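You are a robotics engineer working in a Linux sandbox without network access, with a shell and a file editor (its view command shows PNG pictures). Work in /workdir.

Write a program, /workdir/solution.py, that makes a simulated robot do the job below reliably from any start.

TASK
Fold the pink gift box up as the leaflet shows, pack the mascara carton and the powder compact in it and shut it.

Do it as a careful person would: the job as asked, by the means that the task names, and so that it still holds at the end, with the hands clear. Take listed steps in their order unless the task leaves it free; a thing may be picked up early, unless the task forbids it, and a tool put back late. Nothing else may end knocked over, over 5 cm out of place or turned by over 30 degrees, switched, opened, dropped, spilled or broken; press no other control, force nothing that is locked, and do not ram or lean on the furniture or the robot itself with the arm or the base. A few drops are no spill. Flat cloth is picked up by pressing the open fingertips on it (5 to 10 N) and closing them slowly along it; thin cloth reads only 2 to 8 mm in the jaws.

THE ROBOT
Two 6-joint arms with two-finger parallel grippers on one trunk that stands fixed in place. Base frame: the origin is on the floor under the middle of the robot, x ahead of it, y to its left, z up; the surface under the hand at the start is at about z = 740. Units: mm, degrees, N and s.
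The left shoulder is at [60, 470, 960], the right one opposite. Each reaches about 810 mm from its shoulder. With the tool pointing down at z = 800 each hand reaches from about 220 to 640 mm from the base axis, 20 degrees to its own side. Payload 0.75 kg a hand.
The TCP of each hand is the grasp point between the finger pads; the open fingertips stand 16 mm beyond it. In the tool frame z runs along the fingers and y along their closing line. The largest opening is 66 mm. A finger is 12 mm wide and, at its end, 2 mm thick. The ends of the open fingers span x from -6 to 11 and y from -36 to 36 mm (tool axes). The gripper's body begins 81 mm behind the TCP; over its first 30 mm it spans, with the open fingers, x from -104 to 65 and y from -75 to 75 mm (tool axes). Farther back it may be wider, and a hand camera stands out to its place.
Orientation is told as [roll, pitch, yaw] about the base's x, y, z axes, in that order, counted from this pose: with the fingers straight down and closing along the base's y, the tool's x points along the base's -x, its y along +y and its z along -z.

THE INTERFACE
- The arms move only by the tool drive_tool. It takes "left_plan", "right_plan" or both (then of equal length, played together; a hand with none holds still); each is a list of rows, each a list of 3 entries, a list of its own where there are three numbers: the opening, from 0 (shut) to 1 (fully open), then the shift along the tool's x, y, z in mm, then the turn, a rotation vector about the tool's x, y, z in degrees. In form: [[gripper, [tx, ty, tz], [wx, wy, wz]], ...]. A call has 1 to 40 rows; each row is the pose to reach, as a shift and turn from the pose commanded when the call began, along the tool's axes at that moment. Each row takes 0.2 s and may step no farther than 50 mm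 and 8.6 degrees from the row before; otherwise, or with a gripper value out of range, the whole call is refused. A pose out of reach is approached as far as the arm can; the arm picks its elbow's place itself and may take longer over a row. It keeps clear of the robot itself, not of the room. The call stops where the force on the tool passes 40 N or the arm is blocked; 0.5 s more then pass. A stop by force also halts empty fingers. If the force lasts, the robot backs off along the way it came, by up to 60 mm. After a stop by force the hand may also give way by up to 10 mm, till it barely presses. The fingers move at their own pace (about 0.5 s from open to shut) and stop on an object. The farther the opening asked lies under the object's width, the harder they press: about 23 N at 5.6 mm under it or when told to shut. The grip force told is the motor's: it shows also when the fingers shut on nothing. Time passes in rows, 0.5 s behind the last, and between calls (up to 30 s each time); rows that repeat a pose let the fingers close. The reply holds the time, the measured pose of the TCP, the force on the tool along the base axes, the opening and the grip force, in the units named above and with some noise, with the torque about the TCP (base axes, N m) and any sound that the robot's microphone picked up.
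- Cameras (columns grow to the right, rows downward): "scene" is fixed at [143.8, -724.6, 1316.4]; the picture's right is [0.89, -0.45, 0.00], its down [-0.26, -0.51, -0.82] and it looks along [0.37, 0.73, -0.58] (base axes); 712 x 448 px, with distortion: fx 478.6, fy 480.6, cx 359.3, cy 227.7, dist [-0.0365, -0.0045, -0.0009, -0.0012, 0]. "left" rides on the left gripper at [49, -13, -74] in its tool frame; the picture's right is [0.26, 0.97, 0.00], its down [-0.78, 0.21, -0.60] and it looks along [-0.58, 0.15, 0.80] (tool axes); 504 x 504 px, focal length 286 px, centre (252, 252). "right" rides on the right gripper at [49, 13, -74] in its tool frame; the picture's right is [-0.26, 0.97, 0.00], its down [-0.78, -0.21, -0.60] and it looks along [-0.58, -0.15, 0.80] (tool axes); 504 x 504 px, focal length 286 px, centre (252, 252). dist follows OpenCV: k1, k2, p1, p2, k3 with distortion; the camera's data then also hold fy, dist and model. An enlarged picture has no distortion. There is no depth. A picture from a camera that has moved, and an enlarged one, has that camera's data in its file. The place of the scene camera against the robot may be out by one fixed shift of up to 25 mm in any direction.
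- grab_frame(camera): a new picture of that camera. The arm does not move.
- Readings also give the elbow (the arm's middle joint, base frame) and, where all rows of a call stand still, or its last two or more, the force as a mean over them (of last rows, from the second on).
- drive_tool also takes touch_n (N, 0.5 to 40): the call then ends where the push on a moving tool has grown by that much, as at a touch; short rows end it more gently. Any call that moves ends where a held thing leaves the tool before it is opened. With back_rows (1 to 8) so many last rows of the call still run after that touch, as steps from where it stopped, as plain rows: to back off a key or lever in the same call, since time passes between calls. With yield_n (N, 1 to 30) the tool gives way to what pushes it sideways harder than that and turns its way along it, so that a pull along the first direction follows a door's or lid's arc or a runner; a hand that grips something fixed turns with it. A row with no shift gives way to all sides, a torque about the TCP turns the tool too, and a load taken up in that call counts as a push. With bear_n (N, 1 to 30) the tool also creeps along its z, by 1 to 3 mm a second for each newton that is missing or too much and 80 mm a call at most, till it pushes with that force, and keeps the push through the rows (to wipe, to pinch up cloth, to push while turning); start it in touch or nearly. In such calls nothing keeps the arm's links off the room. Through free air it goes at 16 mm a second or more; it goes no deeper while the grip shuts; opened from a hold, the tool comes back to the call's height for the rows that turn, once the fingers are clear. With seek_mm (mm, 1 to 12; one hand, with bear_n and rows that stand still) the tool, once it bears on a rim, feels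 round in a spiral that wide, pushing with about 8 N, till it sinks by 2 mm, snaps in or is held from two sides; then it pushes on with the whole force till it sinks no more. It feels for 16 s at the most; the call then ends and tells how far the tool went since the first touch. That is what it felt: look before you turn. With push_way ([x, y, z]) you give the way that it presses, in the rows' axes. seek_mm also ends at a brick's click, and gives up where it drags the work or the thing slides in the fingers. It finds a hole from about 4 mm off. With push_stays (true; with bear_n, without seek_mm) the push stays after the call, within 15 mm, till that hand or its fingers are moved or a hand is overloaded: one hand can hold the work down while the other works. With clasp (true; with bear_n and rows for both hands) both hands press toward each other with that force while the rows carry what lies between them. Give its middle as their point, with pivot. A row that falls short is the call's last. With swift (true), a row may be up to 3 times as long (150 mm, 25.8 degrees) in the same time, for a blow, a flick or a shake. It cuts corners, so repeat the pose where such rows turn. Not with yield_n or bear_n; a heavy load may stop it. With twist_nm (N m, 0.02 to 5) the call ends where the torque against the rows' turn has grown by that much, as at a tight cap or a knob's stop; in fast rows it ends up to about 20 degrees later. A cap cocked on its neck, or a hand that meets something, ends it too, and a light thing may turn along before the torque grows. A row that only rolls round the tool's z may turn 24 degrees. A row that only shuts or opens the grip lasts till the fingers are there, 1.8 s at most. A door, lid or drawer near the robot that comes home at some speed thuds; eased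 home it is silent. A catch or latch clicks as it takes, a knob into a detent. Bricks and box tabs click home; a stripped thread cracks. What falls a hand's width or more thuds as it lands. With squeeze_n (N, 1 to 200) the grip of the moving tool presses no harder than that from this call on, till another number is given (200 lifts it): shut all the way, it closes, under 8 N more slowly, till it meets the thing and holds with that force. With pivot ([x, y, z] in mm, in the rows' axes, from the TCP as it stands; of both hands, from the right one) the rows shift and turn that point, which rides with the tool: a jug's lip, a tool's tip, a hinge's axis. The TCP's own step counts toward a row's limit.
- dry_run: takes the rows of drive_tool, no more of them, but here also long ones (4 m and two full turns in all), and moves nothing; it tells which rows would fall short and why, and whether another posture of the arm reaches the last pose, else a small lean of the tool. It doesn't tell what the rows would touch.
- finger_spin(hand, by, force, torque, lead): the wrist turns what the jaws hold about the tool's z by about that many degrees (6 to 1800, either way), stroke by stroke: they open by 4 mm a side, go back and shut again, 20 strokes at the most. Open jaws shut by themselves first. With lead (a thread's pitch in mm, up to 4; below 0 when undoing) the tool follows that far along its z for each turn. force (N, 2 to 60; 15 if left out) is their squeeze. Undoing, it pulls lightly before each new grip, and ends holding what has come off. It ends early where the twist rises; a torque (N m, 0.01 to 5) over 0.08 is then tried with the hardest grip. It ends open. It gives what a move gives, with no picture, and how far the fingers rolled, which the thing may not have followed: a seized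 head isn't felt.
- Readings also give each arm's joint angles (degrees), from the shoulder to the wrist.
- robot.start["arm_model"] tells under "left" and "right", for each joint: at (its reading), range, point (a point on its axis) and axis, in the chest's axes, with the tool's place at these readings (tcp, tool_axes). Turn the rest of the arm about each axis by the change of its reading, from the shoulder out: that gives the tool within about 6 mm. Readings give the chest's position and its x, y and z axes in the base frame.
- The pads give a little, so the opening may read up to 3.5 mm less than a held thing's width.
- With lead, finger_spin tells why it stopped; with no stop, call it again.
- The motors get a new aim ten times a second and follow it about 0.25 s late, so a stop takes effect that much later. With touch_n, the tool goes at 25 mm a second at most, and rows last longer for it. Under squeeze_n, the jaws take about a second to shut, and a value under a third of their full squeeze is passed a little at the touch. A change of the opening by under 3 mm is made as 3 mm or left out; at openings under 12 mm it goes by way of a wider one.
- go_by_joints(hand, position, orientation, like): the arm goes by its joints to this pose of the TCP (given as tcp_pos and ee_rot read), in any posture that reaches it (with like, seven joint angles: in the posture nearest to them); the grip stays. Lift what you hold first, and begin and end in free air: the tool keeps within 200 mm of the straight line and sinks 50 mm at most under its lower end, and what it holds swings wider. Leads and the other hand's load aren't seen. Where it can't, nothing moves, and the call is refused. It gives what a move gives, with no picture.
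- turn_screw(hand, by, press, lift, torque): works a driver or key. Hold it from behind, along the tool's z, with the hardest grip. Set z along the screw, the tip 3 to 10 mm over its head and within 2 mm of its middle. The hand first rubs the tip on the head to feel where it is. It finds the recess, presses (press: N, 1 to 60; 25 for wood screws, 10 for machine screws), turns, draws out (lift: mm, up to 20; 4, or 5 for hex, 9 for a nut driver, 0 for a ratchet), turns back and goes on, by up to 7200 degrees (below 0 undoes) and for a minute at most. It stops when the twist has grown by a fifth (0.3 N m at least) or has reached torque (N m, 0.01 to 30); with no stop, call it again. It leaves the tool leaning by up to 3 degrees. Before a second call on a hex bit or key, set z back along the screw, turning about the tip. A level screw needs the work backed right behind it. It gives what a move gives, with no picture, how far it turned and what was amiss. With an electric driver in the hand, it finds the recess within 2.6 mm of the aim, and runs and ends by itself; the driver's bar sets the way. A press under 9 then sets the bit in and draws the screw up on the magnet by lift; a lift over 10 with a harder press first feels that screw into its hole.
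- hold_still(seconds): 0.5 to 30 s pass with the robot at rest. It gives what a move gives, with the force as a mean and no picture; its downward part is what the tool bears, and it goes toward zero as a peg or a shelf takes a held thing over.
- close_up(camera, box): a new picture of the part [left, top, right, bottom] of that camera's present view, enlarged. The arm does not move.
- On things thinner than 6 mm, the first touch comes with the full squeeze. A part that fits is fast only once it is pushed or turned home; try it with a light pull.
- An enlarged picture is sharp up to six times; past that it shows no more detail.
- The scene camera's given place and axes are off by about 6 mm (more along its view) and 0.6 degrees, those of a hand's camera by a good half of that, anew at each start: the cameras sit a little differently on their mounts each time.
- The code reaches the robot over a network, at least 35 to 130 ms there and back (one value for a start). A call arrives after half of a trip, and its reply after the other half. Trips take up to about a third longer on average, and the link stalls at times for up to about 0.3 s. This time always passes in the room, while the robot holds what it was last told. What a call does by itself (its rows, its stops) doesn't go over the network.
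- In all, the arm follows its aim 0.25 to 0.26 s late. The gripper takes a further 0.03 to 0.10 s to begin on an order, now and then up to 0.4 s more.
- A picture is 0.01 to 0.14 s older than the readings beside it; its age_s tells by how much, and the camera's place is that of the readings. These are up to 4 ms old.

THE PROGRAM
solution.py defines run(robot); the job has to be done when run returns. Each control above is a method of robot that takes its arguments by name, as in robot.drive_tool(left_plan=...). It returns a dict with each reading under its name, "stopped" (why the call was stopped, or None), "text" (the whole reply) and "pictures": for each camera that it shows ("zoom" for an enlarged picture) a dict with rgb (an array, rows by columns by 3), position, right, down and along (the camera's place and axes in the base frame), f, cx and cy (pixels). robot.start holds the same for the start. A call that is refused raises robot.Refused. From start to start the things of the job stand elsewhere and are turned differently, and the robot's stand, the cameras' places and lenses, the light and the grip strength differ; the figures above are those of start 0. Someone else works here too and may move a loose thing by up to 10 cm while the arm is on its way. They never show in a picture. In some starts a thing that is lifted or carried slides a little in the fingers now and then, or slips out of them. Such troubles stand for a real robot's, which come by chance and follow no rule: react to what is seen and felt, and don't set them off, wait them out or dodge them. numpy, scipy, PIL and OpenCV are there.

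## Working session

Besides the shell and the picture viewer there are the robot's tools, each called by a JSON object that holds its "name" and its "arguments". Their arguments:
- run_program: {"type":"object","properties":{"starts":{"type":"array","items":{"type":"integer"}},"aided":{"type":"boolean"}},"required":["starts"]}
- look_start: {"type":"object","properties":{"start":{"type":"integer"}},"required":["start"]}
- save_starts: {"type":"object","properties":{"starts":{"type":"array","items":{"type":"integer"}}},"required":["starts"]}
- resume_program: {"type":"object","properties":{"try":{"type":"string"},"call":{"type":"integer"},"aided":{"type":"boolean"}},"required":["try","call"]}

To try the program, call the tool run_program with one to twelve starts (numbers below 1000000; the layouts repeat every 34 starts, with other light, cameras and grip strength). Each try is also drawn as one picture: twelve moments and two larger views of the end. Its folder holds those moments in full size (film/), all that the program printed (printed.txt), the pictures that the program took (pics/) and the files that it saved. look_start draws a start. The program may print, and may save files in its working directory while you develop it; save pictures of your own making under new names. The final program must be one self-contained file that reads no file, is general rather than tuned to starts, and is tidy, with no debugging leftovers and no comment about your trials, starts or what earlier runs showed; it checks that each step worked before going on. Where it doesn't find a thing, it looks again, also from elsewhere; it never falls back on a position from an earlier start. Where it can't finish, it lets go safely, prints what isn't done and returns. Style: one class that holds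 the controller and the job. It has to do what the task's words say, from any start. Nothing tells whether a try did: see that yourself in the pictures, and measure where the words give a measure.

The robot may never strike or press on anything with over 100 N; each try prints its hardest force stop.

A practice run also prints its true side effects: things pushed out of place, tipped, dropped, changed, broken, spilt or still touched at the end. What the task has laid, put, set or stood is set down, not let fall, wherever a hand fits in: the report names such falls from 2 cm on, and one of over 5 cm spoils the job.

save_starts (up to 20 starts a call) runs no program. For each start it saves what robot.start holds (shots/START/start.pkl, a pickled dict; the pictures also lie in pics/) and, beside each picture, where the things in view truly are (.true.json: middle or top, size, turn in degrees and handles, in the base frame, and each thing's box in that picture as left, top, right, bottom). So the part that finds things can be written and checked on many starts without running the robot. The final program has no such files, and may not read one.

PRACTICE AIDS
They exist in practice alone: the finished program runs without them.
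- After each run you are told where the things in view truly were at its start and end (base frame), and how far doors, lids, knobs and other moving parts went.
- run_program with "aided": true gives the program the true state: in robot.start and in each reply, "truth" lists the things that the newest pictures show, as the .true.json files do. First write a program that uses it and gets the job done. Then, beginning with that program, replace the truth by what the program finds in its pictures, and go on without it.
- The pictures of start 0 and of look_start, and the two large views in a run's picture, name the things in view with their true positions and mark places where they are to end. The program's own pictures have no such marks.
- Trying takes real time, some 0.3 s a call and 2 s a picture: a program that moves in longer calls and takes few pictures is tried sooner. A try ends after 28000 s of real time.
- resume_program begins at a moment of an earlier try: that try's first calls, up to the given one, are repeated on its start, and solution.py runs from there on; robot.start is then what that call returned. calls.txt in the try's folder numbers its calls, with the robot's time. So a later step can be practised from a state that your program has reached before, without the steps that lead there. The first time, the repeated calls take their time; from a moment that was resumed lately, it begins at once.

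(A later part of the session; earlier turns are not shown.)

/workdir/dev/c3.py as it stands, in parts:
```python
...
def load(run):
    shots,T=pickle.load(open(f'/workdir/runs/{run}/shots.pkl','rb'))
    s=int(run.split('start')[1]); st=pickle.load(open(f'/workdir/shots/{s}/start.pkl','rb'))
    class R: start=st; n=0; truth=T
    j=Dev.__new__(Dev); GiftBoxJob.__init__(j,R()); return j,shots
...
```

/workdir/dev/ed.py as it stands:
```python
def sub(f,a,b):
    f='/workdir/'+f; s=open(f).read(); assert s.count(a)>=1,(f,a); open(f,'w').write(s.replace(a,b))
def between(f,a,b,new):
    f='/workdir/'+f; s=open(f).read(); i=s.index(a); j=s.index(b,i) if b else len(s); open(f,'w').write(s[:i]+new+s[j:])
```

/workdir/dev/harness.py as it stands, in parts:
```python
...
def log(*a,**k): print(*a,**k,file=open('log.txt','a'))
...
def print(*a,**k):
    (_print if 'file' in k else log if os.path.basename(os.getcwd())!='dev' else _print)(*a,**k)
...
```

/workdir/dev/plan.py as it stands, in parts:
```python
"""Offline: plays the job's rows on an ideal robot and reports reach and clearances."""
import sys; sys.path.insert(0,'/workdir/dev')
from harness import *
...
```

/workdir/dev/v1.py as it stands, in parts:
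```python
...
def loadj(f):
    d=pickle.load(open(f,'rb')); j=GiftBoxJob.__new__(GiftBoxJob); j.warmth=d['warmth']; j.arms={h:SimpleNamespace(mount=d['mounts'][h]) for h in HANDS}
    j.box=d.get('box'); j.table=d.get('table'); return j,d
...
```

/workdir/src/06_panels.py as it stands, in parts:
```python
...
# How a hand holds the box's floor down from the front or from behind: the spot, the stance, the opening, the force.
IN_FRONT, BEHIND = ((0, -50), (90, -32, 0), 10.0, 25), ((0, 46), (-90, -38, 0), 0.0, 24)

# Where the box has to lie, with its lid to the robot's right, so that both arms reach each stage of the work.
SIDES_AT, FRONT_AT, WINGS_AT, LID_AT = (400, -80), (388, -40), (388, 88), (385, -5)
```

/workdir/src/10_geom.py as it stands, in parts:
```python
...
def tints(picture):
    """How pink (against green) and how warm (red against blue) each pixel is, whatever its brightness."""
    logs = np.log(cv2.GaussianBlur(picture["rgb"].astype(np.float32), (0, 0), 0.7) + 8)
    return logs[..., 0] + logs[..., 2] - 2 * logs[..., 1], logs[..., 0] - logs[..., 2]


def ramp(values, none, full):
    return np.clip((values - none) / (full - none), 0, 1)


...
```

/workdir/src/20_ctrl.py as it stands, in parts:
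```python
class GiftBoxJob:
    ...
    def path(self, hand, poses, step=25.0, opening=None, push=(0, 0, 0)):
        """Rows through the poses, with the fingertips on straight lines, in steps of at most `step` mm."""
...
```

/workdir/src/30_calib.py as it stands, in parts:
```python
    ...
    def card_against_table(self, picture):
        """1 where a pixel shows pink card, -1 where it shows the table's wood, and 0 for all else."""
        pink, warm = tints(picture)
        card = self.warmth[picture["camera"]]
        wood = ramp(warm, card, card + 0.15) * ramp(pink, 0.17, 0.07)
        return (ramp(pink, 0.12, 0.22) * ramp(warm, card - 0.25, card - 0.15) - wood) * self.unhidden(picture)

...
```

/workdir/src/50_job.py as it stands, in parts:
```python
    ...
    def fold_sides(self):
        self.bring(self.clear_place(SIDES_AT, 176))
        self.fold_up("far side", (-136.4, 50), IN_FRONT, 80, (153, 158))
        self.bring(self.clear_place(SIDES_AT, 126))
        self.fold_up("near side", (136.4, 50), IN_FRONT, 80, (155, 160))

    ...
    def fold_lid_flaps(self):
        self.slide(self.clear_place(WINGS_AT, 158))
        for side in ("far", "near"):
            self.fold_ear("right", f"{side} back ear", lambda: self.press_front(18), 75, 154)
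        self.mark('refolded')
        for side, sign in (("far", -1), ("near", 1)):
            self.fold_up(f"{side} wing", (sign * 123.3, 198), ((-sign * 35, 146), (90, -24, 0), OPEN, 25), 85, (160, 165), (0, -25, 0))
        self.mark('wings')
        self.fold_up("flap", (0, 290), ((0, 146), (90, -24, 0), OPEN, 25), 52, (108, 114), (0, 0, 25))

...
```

```bash
cd /workdir; for s in 12 31 26; do echo "=== $s"; grep -A1 -E "STOP" runs/049_start$s/log.txt | cut -c1-120;  sed -n '/mark wall/,/mark fold_front/p;/mark pack_both/,$p' runs/049_start$s/log.txt | cut -c1-150| sed -e 's/box [0-9,-]* //'; done
```

```text
=== 12
STOP 406 stopped in row 11 (left hand): the held thing left the tool; the commanded pose is now the measured one
407 l down tip -0,-54,16 err -0,2,3 F -4,6,6 w 28 | iw=62 ns=90 wt=97 box 385,-40,180 d=1,2,-0.9 
== mark wall call 390 t 768.3 real 835
393 l square tip -79,-31,36 err -0,-1,2 F 9,-8,2 w 50 | ffe=88 fs=90 iw=3 d=-0,2,-0.9 
398 l square tip 80,-31,34 err 1,-1,0 F -5,7,-3 w 50 | ns=90 d=-0,2,-0.9 
404 l over tip -1,-43,42 err -1,3,5 F 2,-5,5 w 50 | ffe=90 fw=90 iw=13 nfe=90 ns=89 wt=86 d=-0,2,-0.9 
STOP 406 stopped in row 11 (left hand): the held thing left the tool; the commanded pose is now the measured one
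407 l down tip -0,-54,16 err -0,2,3 F -4,6,6 w 28 | iw=62 ns=90 wt=97 d=1,2,-0.9 
409 l pinch tip 2,-55,20 err 2,-1,-4 F -2,2,-7 w 18 | bw=2 fw=89 iw=85 wt=82 d=2,2,0.1 tilt 2
411 l rock tip 3,-59,17 err 3,-0,-7 F -12,19,-9 w 10 | bw=0 fw=90 iw=110 wt=70 d=2,3,0.1 
413 l back tip 4,-60,21 err 4,3,-3 F 6,-6,-2 w 9 | bw=2 iw=107 wt=74 d=3,2,0.1 tilt 2
SOUND 415 click, click
415 l slid tip 6,-61,3 err 6,3,-7 F -5,12,14 w 9 | bw=0 iw=100 wt=81 d=4,2,0.1 
419 l open tip 0,-65,8 err 0,-2,-6 F -8,9,-5 w 34 | iw=99 d=4,3,0.1 
425 see l fw~90 |  d=-0,0,-1.1 
== mark rolled call 425 t 823.8 real 918
432 l top tip 2,-56,59 err 2,1,0 F -3,5,28 w 0 |  d=2,2,-1.1 
== mark fold_front call 435 t 846.1 real 937
== mark pack_both call 623 t 1165.1 real 1276
633 see r  |  d=-2,3,-0.4 
646 r let go tip -2,213,165 err -2,1,0 F -2,-0,-5 w 34 | flap=58 d=-1,-1,-0.4 
649 r upright tip -1,68,151 err -1,2,-0 F 5,5,2 w 14 | bw=87 lid=9 nbe=89 d=-1,-1,-0.4 
652 r let go tip 1,212,63 err 1,1,-2 F -0,0,2 w 14 | lid=1 nbe=88 d=-1,-1,-0.4 
== mark raised call 654 t 1228.4 real 1351
659 r upright tip -0,76,91 err -0,2,-1 F 4,6,4 w 14 | bw=89 lid=3 nbe=90 d=-1,-0,-0.4 
661 r over tip -3,52,65 err -3,0,3 F 6,6,5 w 50 | bw=90 lid=53 d=-2,-1,-0.4 
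664 l flap in tip -3,-49,99 err -3,-1,0 F 5,-8,3 w 0 | bw=90 flap=103 lid=56 d=-2,-1,-0.4 
666 l tucked tip -1,-58,65 err -1,-2,-1 F -1,-2,3 w 0 | bw=87 flap=96 lid=75 d=-2,-1,-0.4 
669 l home tip 2,-44,57 err 2,-2,-5 F -1,2,3 w 0 | flap=86 lid=94 nw=95 d=-1,-1,-0.4 
678 see r lid~90 bw~81 |  d=-1,-0,-0.4 
== mark shut call 678 t 1277.6 real 1397
=== 31
STOP 268 stopped in row 11 (left hand): the held thing left the tool; the commanded pose is now the measured one
269 l down tip -2,-54,18 err -2,2,4 F 1,-4,6 w 25 | iw=60 wt=98 box 385,-38,181 d=-0,2,0.4 
--
STOP 338 stopped in row 5 (left hand): the force on the tool passed its limit at 46 N (the readings are from after the s
the near wing isn't folded up: stopped in row 5 (left hand): the force on the tool passed its limit at 46 N (the reading
== mark wall call 252 t 484.9 real 535
255 l square tip -79,-31,35 err 0,-1,1 F 8,-9,2 w 50 | ffe=87 fs=90 iw=6 d=-0,2,0.4 
260 l square tip 80,-29,33 err 1,1,-1 F -5,9,-3 w 50 | ns=92 d=-0,2,0.4 
266 l over tip -3,-42,44 err -3,3,6 F 1,-2,7 w 53 | ffe=90 fw=90 iw=26 nfe=90 wt=70 d=-0,2,0.4 
STOP 268 stopped in row 11 (left hand): the held thing left the tool; the commanded pose is now the measured one
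269 l down tip -2,-54,18 err -2,2,4 F 1,-4,6 w 25 | iw=60 wt=98 d=-0,2,0.4 
271 l pinch tip -2,-60,23 err -2,-5,-1 F -4,2,-4 w 8 | bw=1 iw=110 wt=70 d=-0,3,-0.6 tilt 1
273 l back tip -1,-61,21 err -1,3,-3 F 3,-3,-1 w 9 | iw=108 wt=72 d=-0,3,0.4 tilt 1
SOUND 275 click, click
275 l slid tip 5,-62,3 err 5,2,-7 F -7,14,20 w 9 | bw=0 iw=100 wt=81 d=1,2,0.4 
279 l open tip -0,-65,11 err -0,-2,-3 F -7,10,-3 w 34 | iw=99 d=1,2,0.4 
285 see l fw~90 |  d=0,-0,-0.4 
== mark rolled call 285 t 538.3 real 609
292 l top tip 2,-57,59 err 2,0,-0 F -8,9,29 w 0 | iw=88 wt=91 d=1,2,-0.4 tilt 1
== mark fold_front call 295 t 560.1 real 627
== mark pack_both call 445 t 820.7 real 912
455 see r  | iw=87 wt=92 d=-1,0,0.2 
468 r let go tip 0,211,165 err 0,-0,1 F 1,1,-5 w 34 | bw=18 flap=58 iw=88 d=-1,1,-0.8 
471 r upright tip -1,68,150 err -1,2,-2 F 5,6,1 w 14 | bw=87 lid=9 nbe=90 d=-1,1,-0.8 
474 r let go tip -0,211,64 err -0,-0,-1 F -2,-1,3 w 14 | bw=41 lid=1 nbe=88 d=-1,1,-0.8 
== mark raised call 476 t 883.0 real 1000
481 r upright tip -1,77,91 err -1,3,-0 F 5,5,3 w 14 | bw=88 lid=3 nbe=90 d=-1,1,-0.8 
483 r over tip -4,52,66 err -4,-0,4 F 3,5,5 w 50 | bw=90 lid=52 d=-1,0,0.2 
486 l flap in tip -2,-49,100 err -2,-2,1 F 5,-9,3 w 0 | flap=102 lid=56 d=-1,0,0.2 
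488 l tucked tip -1,-58,64 err -1,-2,-2 F -1,-1,2 w 0 | bw=87 flap=96 lid=76 d=-1,0,0.2 
491 l home tip -1,-46,57 err -1,-4,-5 F -2,1,3 w 0 | flap=86 lid=94 nw=95 d=-1,1,-0.8 
500 see r lid~90 bw~91 |  d=1,1,-0.8 
== mark shut call 500 t 931.5 real 1061
=== 26
== mark wall call 312 t 622.4 real 646
315 l square tip -79,-31,34 err -0,-1,1 F 9,-10,1 w 50 | ffe=88 fs=92 wt=22 d=-0,0,-0.2 
320 l square tip 79,-30,34 err 1,-0,-0 F -5,8,-4 w 50 | ns=90 d=-0,0,-0.2 
326 l over tip -2,-43,46 err -2,3,8 F 0,0,6 w 53 | ffe=90 fw=90 iw=24 nfe=90 wt=70 d=1,0,-0.2 
328 l down tip -2,-54,21 err -2,1,8 F 6,-10,7 w 25 | iw=58 wt=98 d=-0,1,-0.2 
330 l pinch tip -3,-56,22 err -3,-0,-2 F -7,6,-7 w 21 | fw=89 iw=65 wt=96 d=1,1,-0.2 tilt 1
332 l rock tip -2,-60,22 err -2,-2,-2 F -8,9,-6 w 14 | iw=96 wt=75 d=1,1,-0.2 
334 l rock tip -2,-60,25 err -2,1,1 F 5,-11,0 w 14 | fw=90 iw=101 wt=71 d=1,1,-0.2 tilt 1
336 l rock tip -2,-62,24 err -2,-1,0 F -8,12,-5 w 9 | iw=110 wt=70 d=1,1,-0.2 
SOUND 338 click, click
338 l back tip -1,-62,24 err -1,1,0 F 5,-9,-1 w 8 | iw=100 wt=80 d=2,1,-0.2 
340 l slid tip 2,-63,6 err 2,1,-4 F -6,10,15 w 9 |  d=2,1,-0.2 
344 l open tip -1,-62,17 err -1,1,3 F -7,10,-4 w 34 | iw=99 d=3,1,-0.2 
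349 see l fw~160 |  d=2,1,-0.6 
== mark rolled call 349 t 678.6 real 730
355 l top tip 2,-57,59 err 2,0,0 F -4,5,27 w 0 |  d=3,2,-0.6 
== mark fold_front call 358 t 700.4 real 750
== mark pack_both call 528 t 1005.9 real 1075
538 see r  | fbe=87 d=-0,-0,0.2 
551 r let go tip 2,211,165 err 2,-0,0 F -0,-0,-5 w 34 | fbe=88 flap=57 d=-0,2,0.2 
554 r upright tip -0,67,151 err -0,1,-1 F 6,5,1 w 14 | bw=87 fbe=90 lid=9 d=-0,2,0.2 
557 r let go tip 0,211,65 err 0,0,-0 F -1,-0,3 w 14 | lid=1 d=-0,2,0.2 
== mark raised call 559 t 1069.4 real 1160
564 r upright tip -0,75,91 err -0,1,0 F 4,6,2 w 14 | bw=89 lid=3 nbe=90 d=-0,1,0.2 
566 r over tip -7,54,71 err -7,2,9 F 8,18,16 w 50 | bw=91 fbe=93 lid=39 nbe=92 d=-4,-4,0.2 
569 l flap in tip 0,-47,98 err 0,0,-1 F 5,-5,3 w 0 | fbe=95 nbe=95 d=-4,-7,0.2 
571 l tucked tip -0,-56,65 err -0,-0,-1 F -2,1,2 w 0 |  d=-6,-16,0.2 
574 l home tip -1,-47,55 err -1,-5,-7 F -1,-0,3 w 0 | fbe=93 flap=119 nbe=93 d=-8,-19,0.2 
583 see r lid~-9 bw~105 | bw=28 fbe=89 flap=69 fw=90 lid=10 nbe=88 wt=82 d=1,79,17.4 tilt 58
  (true box taken)
== mark shut call 583 t 1118.7 real 1222
```

```bash
cd /workdir; cat dev/v1.py dev/v2.py; cat > /tmp/e.py <<'E'
import sys; sys.path.insert(0,'/workdir/dev')
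from ed import *
sub('src/50_job.py','80, (153, 158))','80, (150, 156))')
sub('src/50_job.py','80, (155, 160))','80, (152, 158))')
sub('src/50_job.py','((-sign * 35, 146), (90, -24, 0), OPEN, 25)','ON_LID')
sub('src/50_job.py','((0, 146), (90, -24, 0), OPEN, 25)','ON_LID')
sub('src/06_panels.py','''((0, 46), (-90, -38, 0), 0.0, 24)
''','''((0, 46), (-90, -38, 0), 0.0, 24)
ON_LID = ((0, 146), (90, -24, 0), 58.0, 25)
''')
E
python3 /tmp/e.py; ls runs/04[05-9]*/see_*.pkl | wc -l; cat > dev/v3.py <<'E'
import pickle,sys,cv2,numpy as np
def sheet(files,out,cols=4):
    ims=[]
    for f in files:
        d=pickle.load(open(f,'rb')); im=d['pictures'][0]['rgb'].copy(); cv2.putText(im,f.split('/')[-2][2:]+' '+f[-8:-4]+' '+','.join(d.get('panels',())),(4,16),0,0.5,(255,255,0),1); ims.append(im)
    ims+= [0*ims[0]]*(-len(ims)%cols)
    cv2.imwrite(out,np.vstack([np.hstack(ims[i:i+cols]) for i in range(0,len(ims),cols)])[...,::-1])
if __name__=='__main__': sheet([f'/workdir/runs/{sys.argv[1]}/see_{int(n):04d}.pkl' for n in sys.argv[2:]],'/workdir/pics/sheet.png',3)
E
python3 dev/v3.py 049_start22 102 155 165 179 210 249 258 269 304
```

```text
from harness import *
from PIL import Image
def loadj(f):
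    d=pickle.load(open(f,'rb')); j=GiftBoxJob.__new__(GiftBoxJob); j.warmth=d['warmth']; j.arms={h:SimpleNamespace(mount=d['mounts'][h]) for h in HANDS}
    j.box=d.get('box'); j.table=d.get('table'); return j,d
if __name__=='__main__':
    rows=[]
    for f in sys.argv[2:]:
        j,d=loadj(f); p=d['pictures'][0]; t=d['truth'][d['name']]
        c=project(p,p['pose'],np.array(t['centre'])+d['off'][:3,3]); ev=j.thing_against_ground(p,d['name']); pink,warm=tints(p)
        r=60; x,y=np.clip(c.astype(int),r,504-r); cut=lambda a:cv2.resize(a[y-r:y+r,x-r:x+r],None,fx=2,fy=2,interpolation=cv2.INTER_NEAREST)
        g=lambda a,lo,hi:np.repeat((255*ramp(a,lo,hi)).astype(np.uint8)[...,None],3,2)
        rows.append(np.vstack([cut(p['rgb']),cut(g(ev,-1,1)),cut(g(pink,-0.6,0.6))]))
    Image.fromarray(np.hstack(rows)).save(sys.argv[1])
from v1 import *
for f in sorted(sum([glob.glob(a) for a in sys.argv[1:]],[])):
    j,d=loadj(f); p=d['pictures'][0]; t=d['truth'].get(d['name'])
    if not t: continue
    fr,sc=j.spot_thing(d['name'],p)
    print(f[12:-4].replace('/thing_',' ').replace('start',''),d['name'][0],p['camera'][0],'%.2f'%sc,((fr-d['off'])[:2,3]-t['centre'][:2]).round().astype(int),end=' | ')
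339
```

View /workdir/pics/sheet.png

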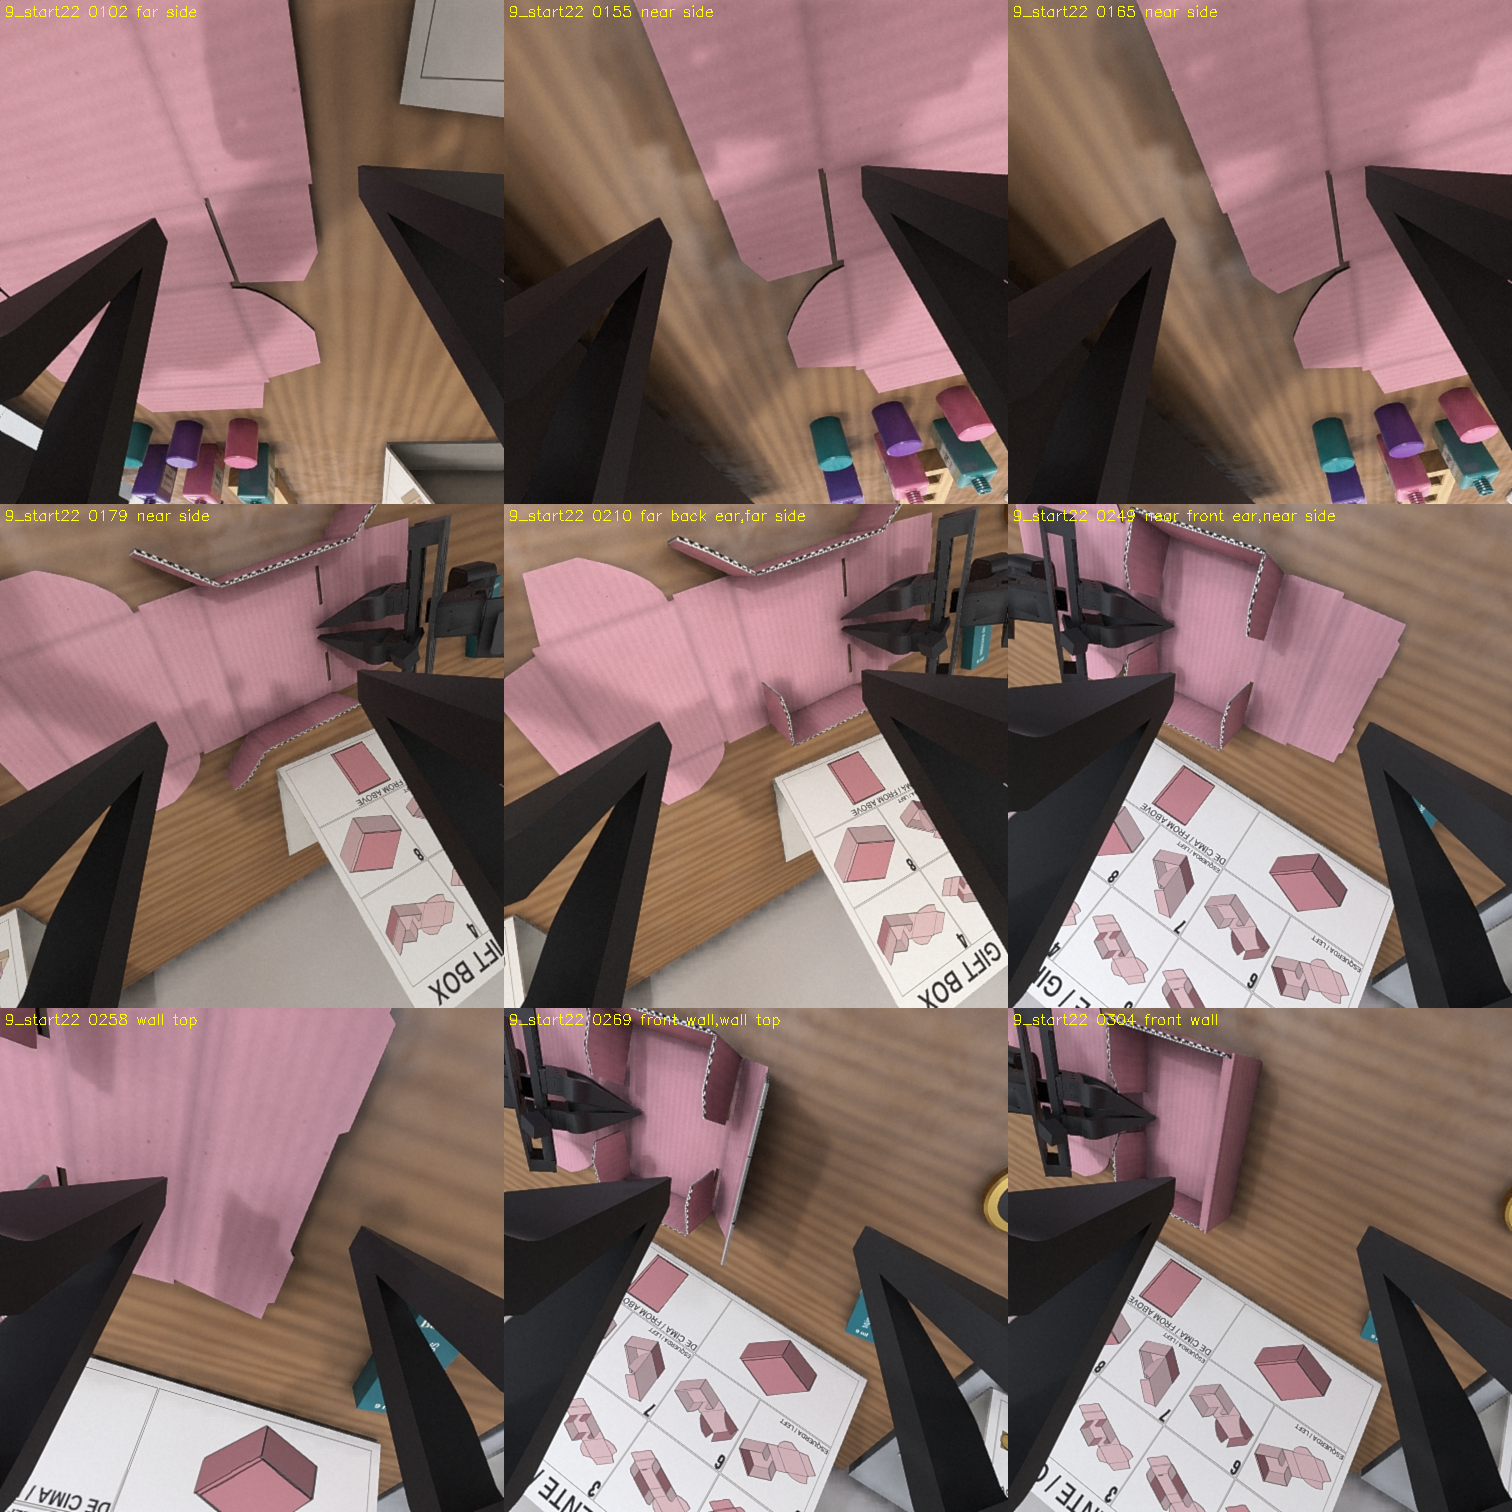

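```bash
cd /workdir; cat > dev/s1.py <<'E'
import glob,re,sys,numpy as np
out={'fs':(-1,0),'ns':(1,0),'fw':(-1,0),'nw':(1,0),'flap':(0,1),'wt':(0,-1)}
rows=[]
for f in sorted(sum([glob.glob(f'/workdir/runs/{a}_*/log.txt') for a in sys.argv[1:]],[])):
    L=open(f).read().split('\n')
    for i,l in enumerate(L):
        if l.startswith('    edge') and 'top' in L[i+1]:
            v=lambda s:np.array(re.search(r'\[(.*)\]',s)[1].split(),float)
            e,t=v(l),v(L[i+1]); m=re.search(r'see . (\w+)~(-?\d+) \|(.*)',L[i+2])
            if not m: continue
            k=m[1]; o=np.array([*out[k],0.]); a=np.radians(62 if k=='wt' else 40); al=o*np.cos(a)+np.array([0,0,np.sin(a)])
            tr=re.search(r'\b'+k+r'=(-?\d+)',m[3]); rows.append((k,round(t@al-e@o,1),round(t@al,1),int(tr[1]) if tr else 0,int(m[2])))
for k in out: print(k,[r[1:] for r in sorted(rows,key=lambda r:r[1]) if r[0]==k].__repr__().replace('np.float64',''))
E
python3 dev/s1.py 047 048 049
```

```text
fs [((-15.3), (-17.5), 0, -1), ((-14.6), (-17.7), 0, 15), ((-12.5), (-13.2), 0, 0), ((-12.4), (-13.3), 8, 8), ((-12.2), (-14.8), 0, 17), ((-11.8), (-12.4), 1, 1), ((-11.7), (-13.3), 0, 2), ((-10.4), (-12.1), 4, 2), ((-10.0), (-12.9), 0, 16), ((-8.2), (-12.8), 1, -1), ((-3.8), (-7.0), 11, 18), ((-2.4), (-4.1), 16, 13), ((-2.3), (-4.9), 14, 14), ((-2.1), (-3.0), 13, 11), ((-1.8), (-4.4), 14, 12), ((-1.7), (-2.0), 12, 14), ((-1.0), (-1.9), 13, 13), ((-0.8), (-1.5), 14, 14)]
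ns [((-6.0), (-6.9), 3, 4), ((-5.5), (-6.3), 4, 4), ((-5.4), (-8.1), 0, 2), ((-4.8), (-6.3), 0, -1), ((-4.5), (-6.6), 0, -8), ((-4.4), (-6.2), 0, 2), ((-4.0), (-5.2), 2, 2), ((-4.0), (-5.9), 0, -1), ((-3.7), (-6.6), 0, 1), ((-3.6), (-6.6), 7, 7), ((-2.5), (-6.1), 13, 30), ((-2.1), (-4.9), 17, 31), ((-1.2), (-3.6), 15, 28), ((-1.0), (-2.8), 15, 17), ((-1.0), (-2.7), 14, 16), ((-0.5), (-3.7), 14, 19), ((-0.2), (-2.1), 13, 16), ((0.0), (-2.9), 15, 29)]
fw [((-17.2), (-18.7), 0, 4), ((-14.1), (-14.0), 0, 7), ((-13.0), (-13.2), 11, 13), ((-12.6), (-15.0), 0, 1), ((-11.4), (-13.1), 0, 8), ((-8.9), (-8.6), 12, 12), ((-8.4), (-19.5), 0, 8), ((-1.3), (-3.2), 12, 13), ((-1.0), (-0.6), 13, 17)]
nw [((-4.8), (-6.7), 0, -3), ((-1.3), (-3.0), 15, 17), ((-0.3), (-1.9), 16, 24), ((0.3), (-1.1), 12, 13), ((0.4), (-0.3), 13, 18)]
flap [((-3.0), (-5.7), 0, 2), ((-1.8), (-5.3), 1, 0), ((-1.2), (-0.7), 16, 16), ((-1.0), (-5.8), 1, 36), ((-1.0), (-5.9), 1, 37), ((-0.5), (-1.6), 14, 17), ((-0.1), (-0.1), 16, 24), ((0.2), (-0.6), 14, 16)]
wt [((-2.8), (-4.7), 0, 1), ((-0.8), (-1.9), 16, 19), ((-0.0), (-1.1), 18, 19), ((0.3), (-3.1), 17, 17), ((1.1), (-0.5), 16, 17), ((1.5), (-0.6), 17, 19)]
```

```bash
cd /workdir/dev; cat > v4.py <<'E'
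from v1 import *
def maps(j,p):
    pink,warm=tints(p); rgb=p['rgb'].astype(np.float32); lum=cv2.GaussianBlur(rgb.mean(2),(0,0),0.7)
    k=cv2.getStructuringElement(cv2.MORPH_ELLIPSE,(11,11))
    logs=np.log(cv2.GaussianBlur(rgb,(0,0),1.2)+8); red=logs[...,0]-logs[...,1]
    dip=cv2.morphologyEx(red,cv2.MORPH_BLACKHAT,k)
    return [ramp(pink,-0.1,0.5),ramp(red,0,0.6),ramp(dip,0.03,0.25),0.5+0.5*j.card_against_table(p)]
rows=[]
for f in sys.argv[1:]:
    j,d=loadj('/workdir/runs/'+f+'.pkl'); p=d['pictures'][0]
    g=lambda a:np.repeat((255*a).astype(np.uint8)[...,None],3,2)
    rows.append(np.hstack([p['rgb'][:330]]+[g(m)[:330] for m in maps(j,p)[1:]]))
Image.fromarray(np.vstack(rows)).save('/workdir/pics/v4.png')
E
ls ../runs/049_start12/see* | tr '\n' ' ' | sed 's/..\/runs\/049_start12\/see_//g'; grep -h -E "see . (fw|nw|flap|lid)" ../runs/049_start{12,31}/log.txt | cut -c1-50;  python3 v4.py 049_start22/see_0249 049_start22/see_0390 049_start31/see_0500 049_start22/see_0426
```

```text
0047.pkl 0083.pkl 0100.pkl 0117.pkl 0134.pkl 0151.pkl 0165.pkl 0207.pkl 0217.pkl 0229.pkl 0239.pkl 0253.pkl 0267.pkl 0280.pkl 0290.pkl 0304.pkl 0320.pkl 0334.pkl 0344.pkl 0360.pkl 0370.pkl 0379.pkl 0390.pkl 0425.pkl 0446.pkl 0459.pkl 0469.pkl 0479.pkl 0489.pkl 0499.pkl 0509.pkl 0523.pkl 0537.pkl 0549.pkl 0563.pkl 0573.pkl 0587.pkl 0633.pkl 0678.pkl 390 see l fw~48 wt~16 | fw=43 wt=20 box 386,-40,18
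425 see l fw~90 |  box 382,-41,181 d=-0,0,-1.1 
459 see r fw~7 |  box 390,86,180 d=-3,-2,-1.0 
469 see r fw~4 |  box 390,87,180 d=-3,-3,-1.0 
479 see r fw~8 |  box 390,87,180 d=-3,-3,-1.0 
489 see r fw~8 |  box 390,87,180 d=-4,-3,-1.0 
499 see r fw~1 |  box 390,86,179 d=-1,-2,-1.0 
509 see r fw~13 | fw=12 box 391,86,179 d=-4,-4,-1.
523 see r fw~100 | fw=99 box 391,86,179 d=-3,-2,-0
537 see r nw~13 | fw=88 nw=12 box 391,86,179 d=-3,
549 see r nw~130 | nw=96 box 391,86,179 d=-2,-0,-0
563 see r flap~0 | flap=1 box 389,90,179 d=-4,-1,-
573 see r flap~17 | flap=14 box 389,91,179 d=-3,-2
587 see r flap~65 | flap=61 box 389,91,179 d=-3,-1
678 see r lid~90 bw~81 |  box 385,-2,179 d=-1,-0,-
252 see l fw~48 wt~14 | fw=43 wt=18 box 385,-38,18
285 see l fw~90 |  box 384,-38,181 d=0,-0,-0.4 
319 see r fw~13 | fw=11 box 389,87,180 d=-0,-0,-0.
333 see r fw~101 | fw=98 box 390,87,180 d=-2,0,-0.
361 see r nw~17 | fw=89 nw=15 box 394,83,180 d=-2,
373 see r nw~141 | nw=96 box 394,83,180 d=0,1,0.2 
387 see r flap~2 |  box 392,87,179 d=-1,-0,-0.8 
397 see r flap~16 | flap=14 box 392,87,179 d=-1,-0
409 see r flap~63 | flap=61 box 392,88,179 d=-1,-0
500 see r lid~90 bw~91 |  box 386,-7,179 d=1,1,-0.
```

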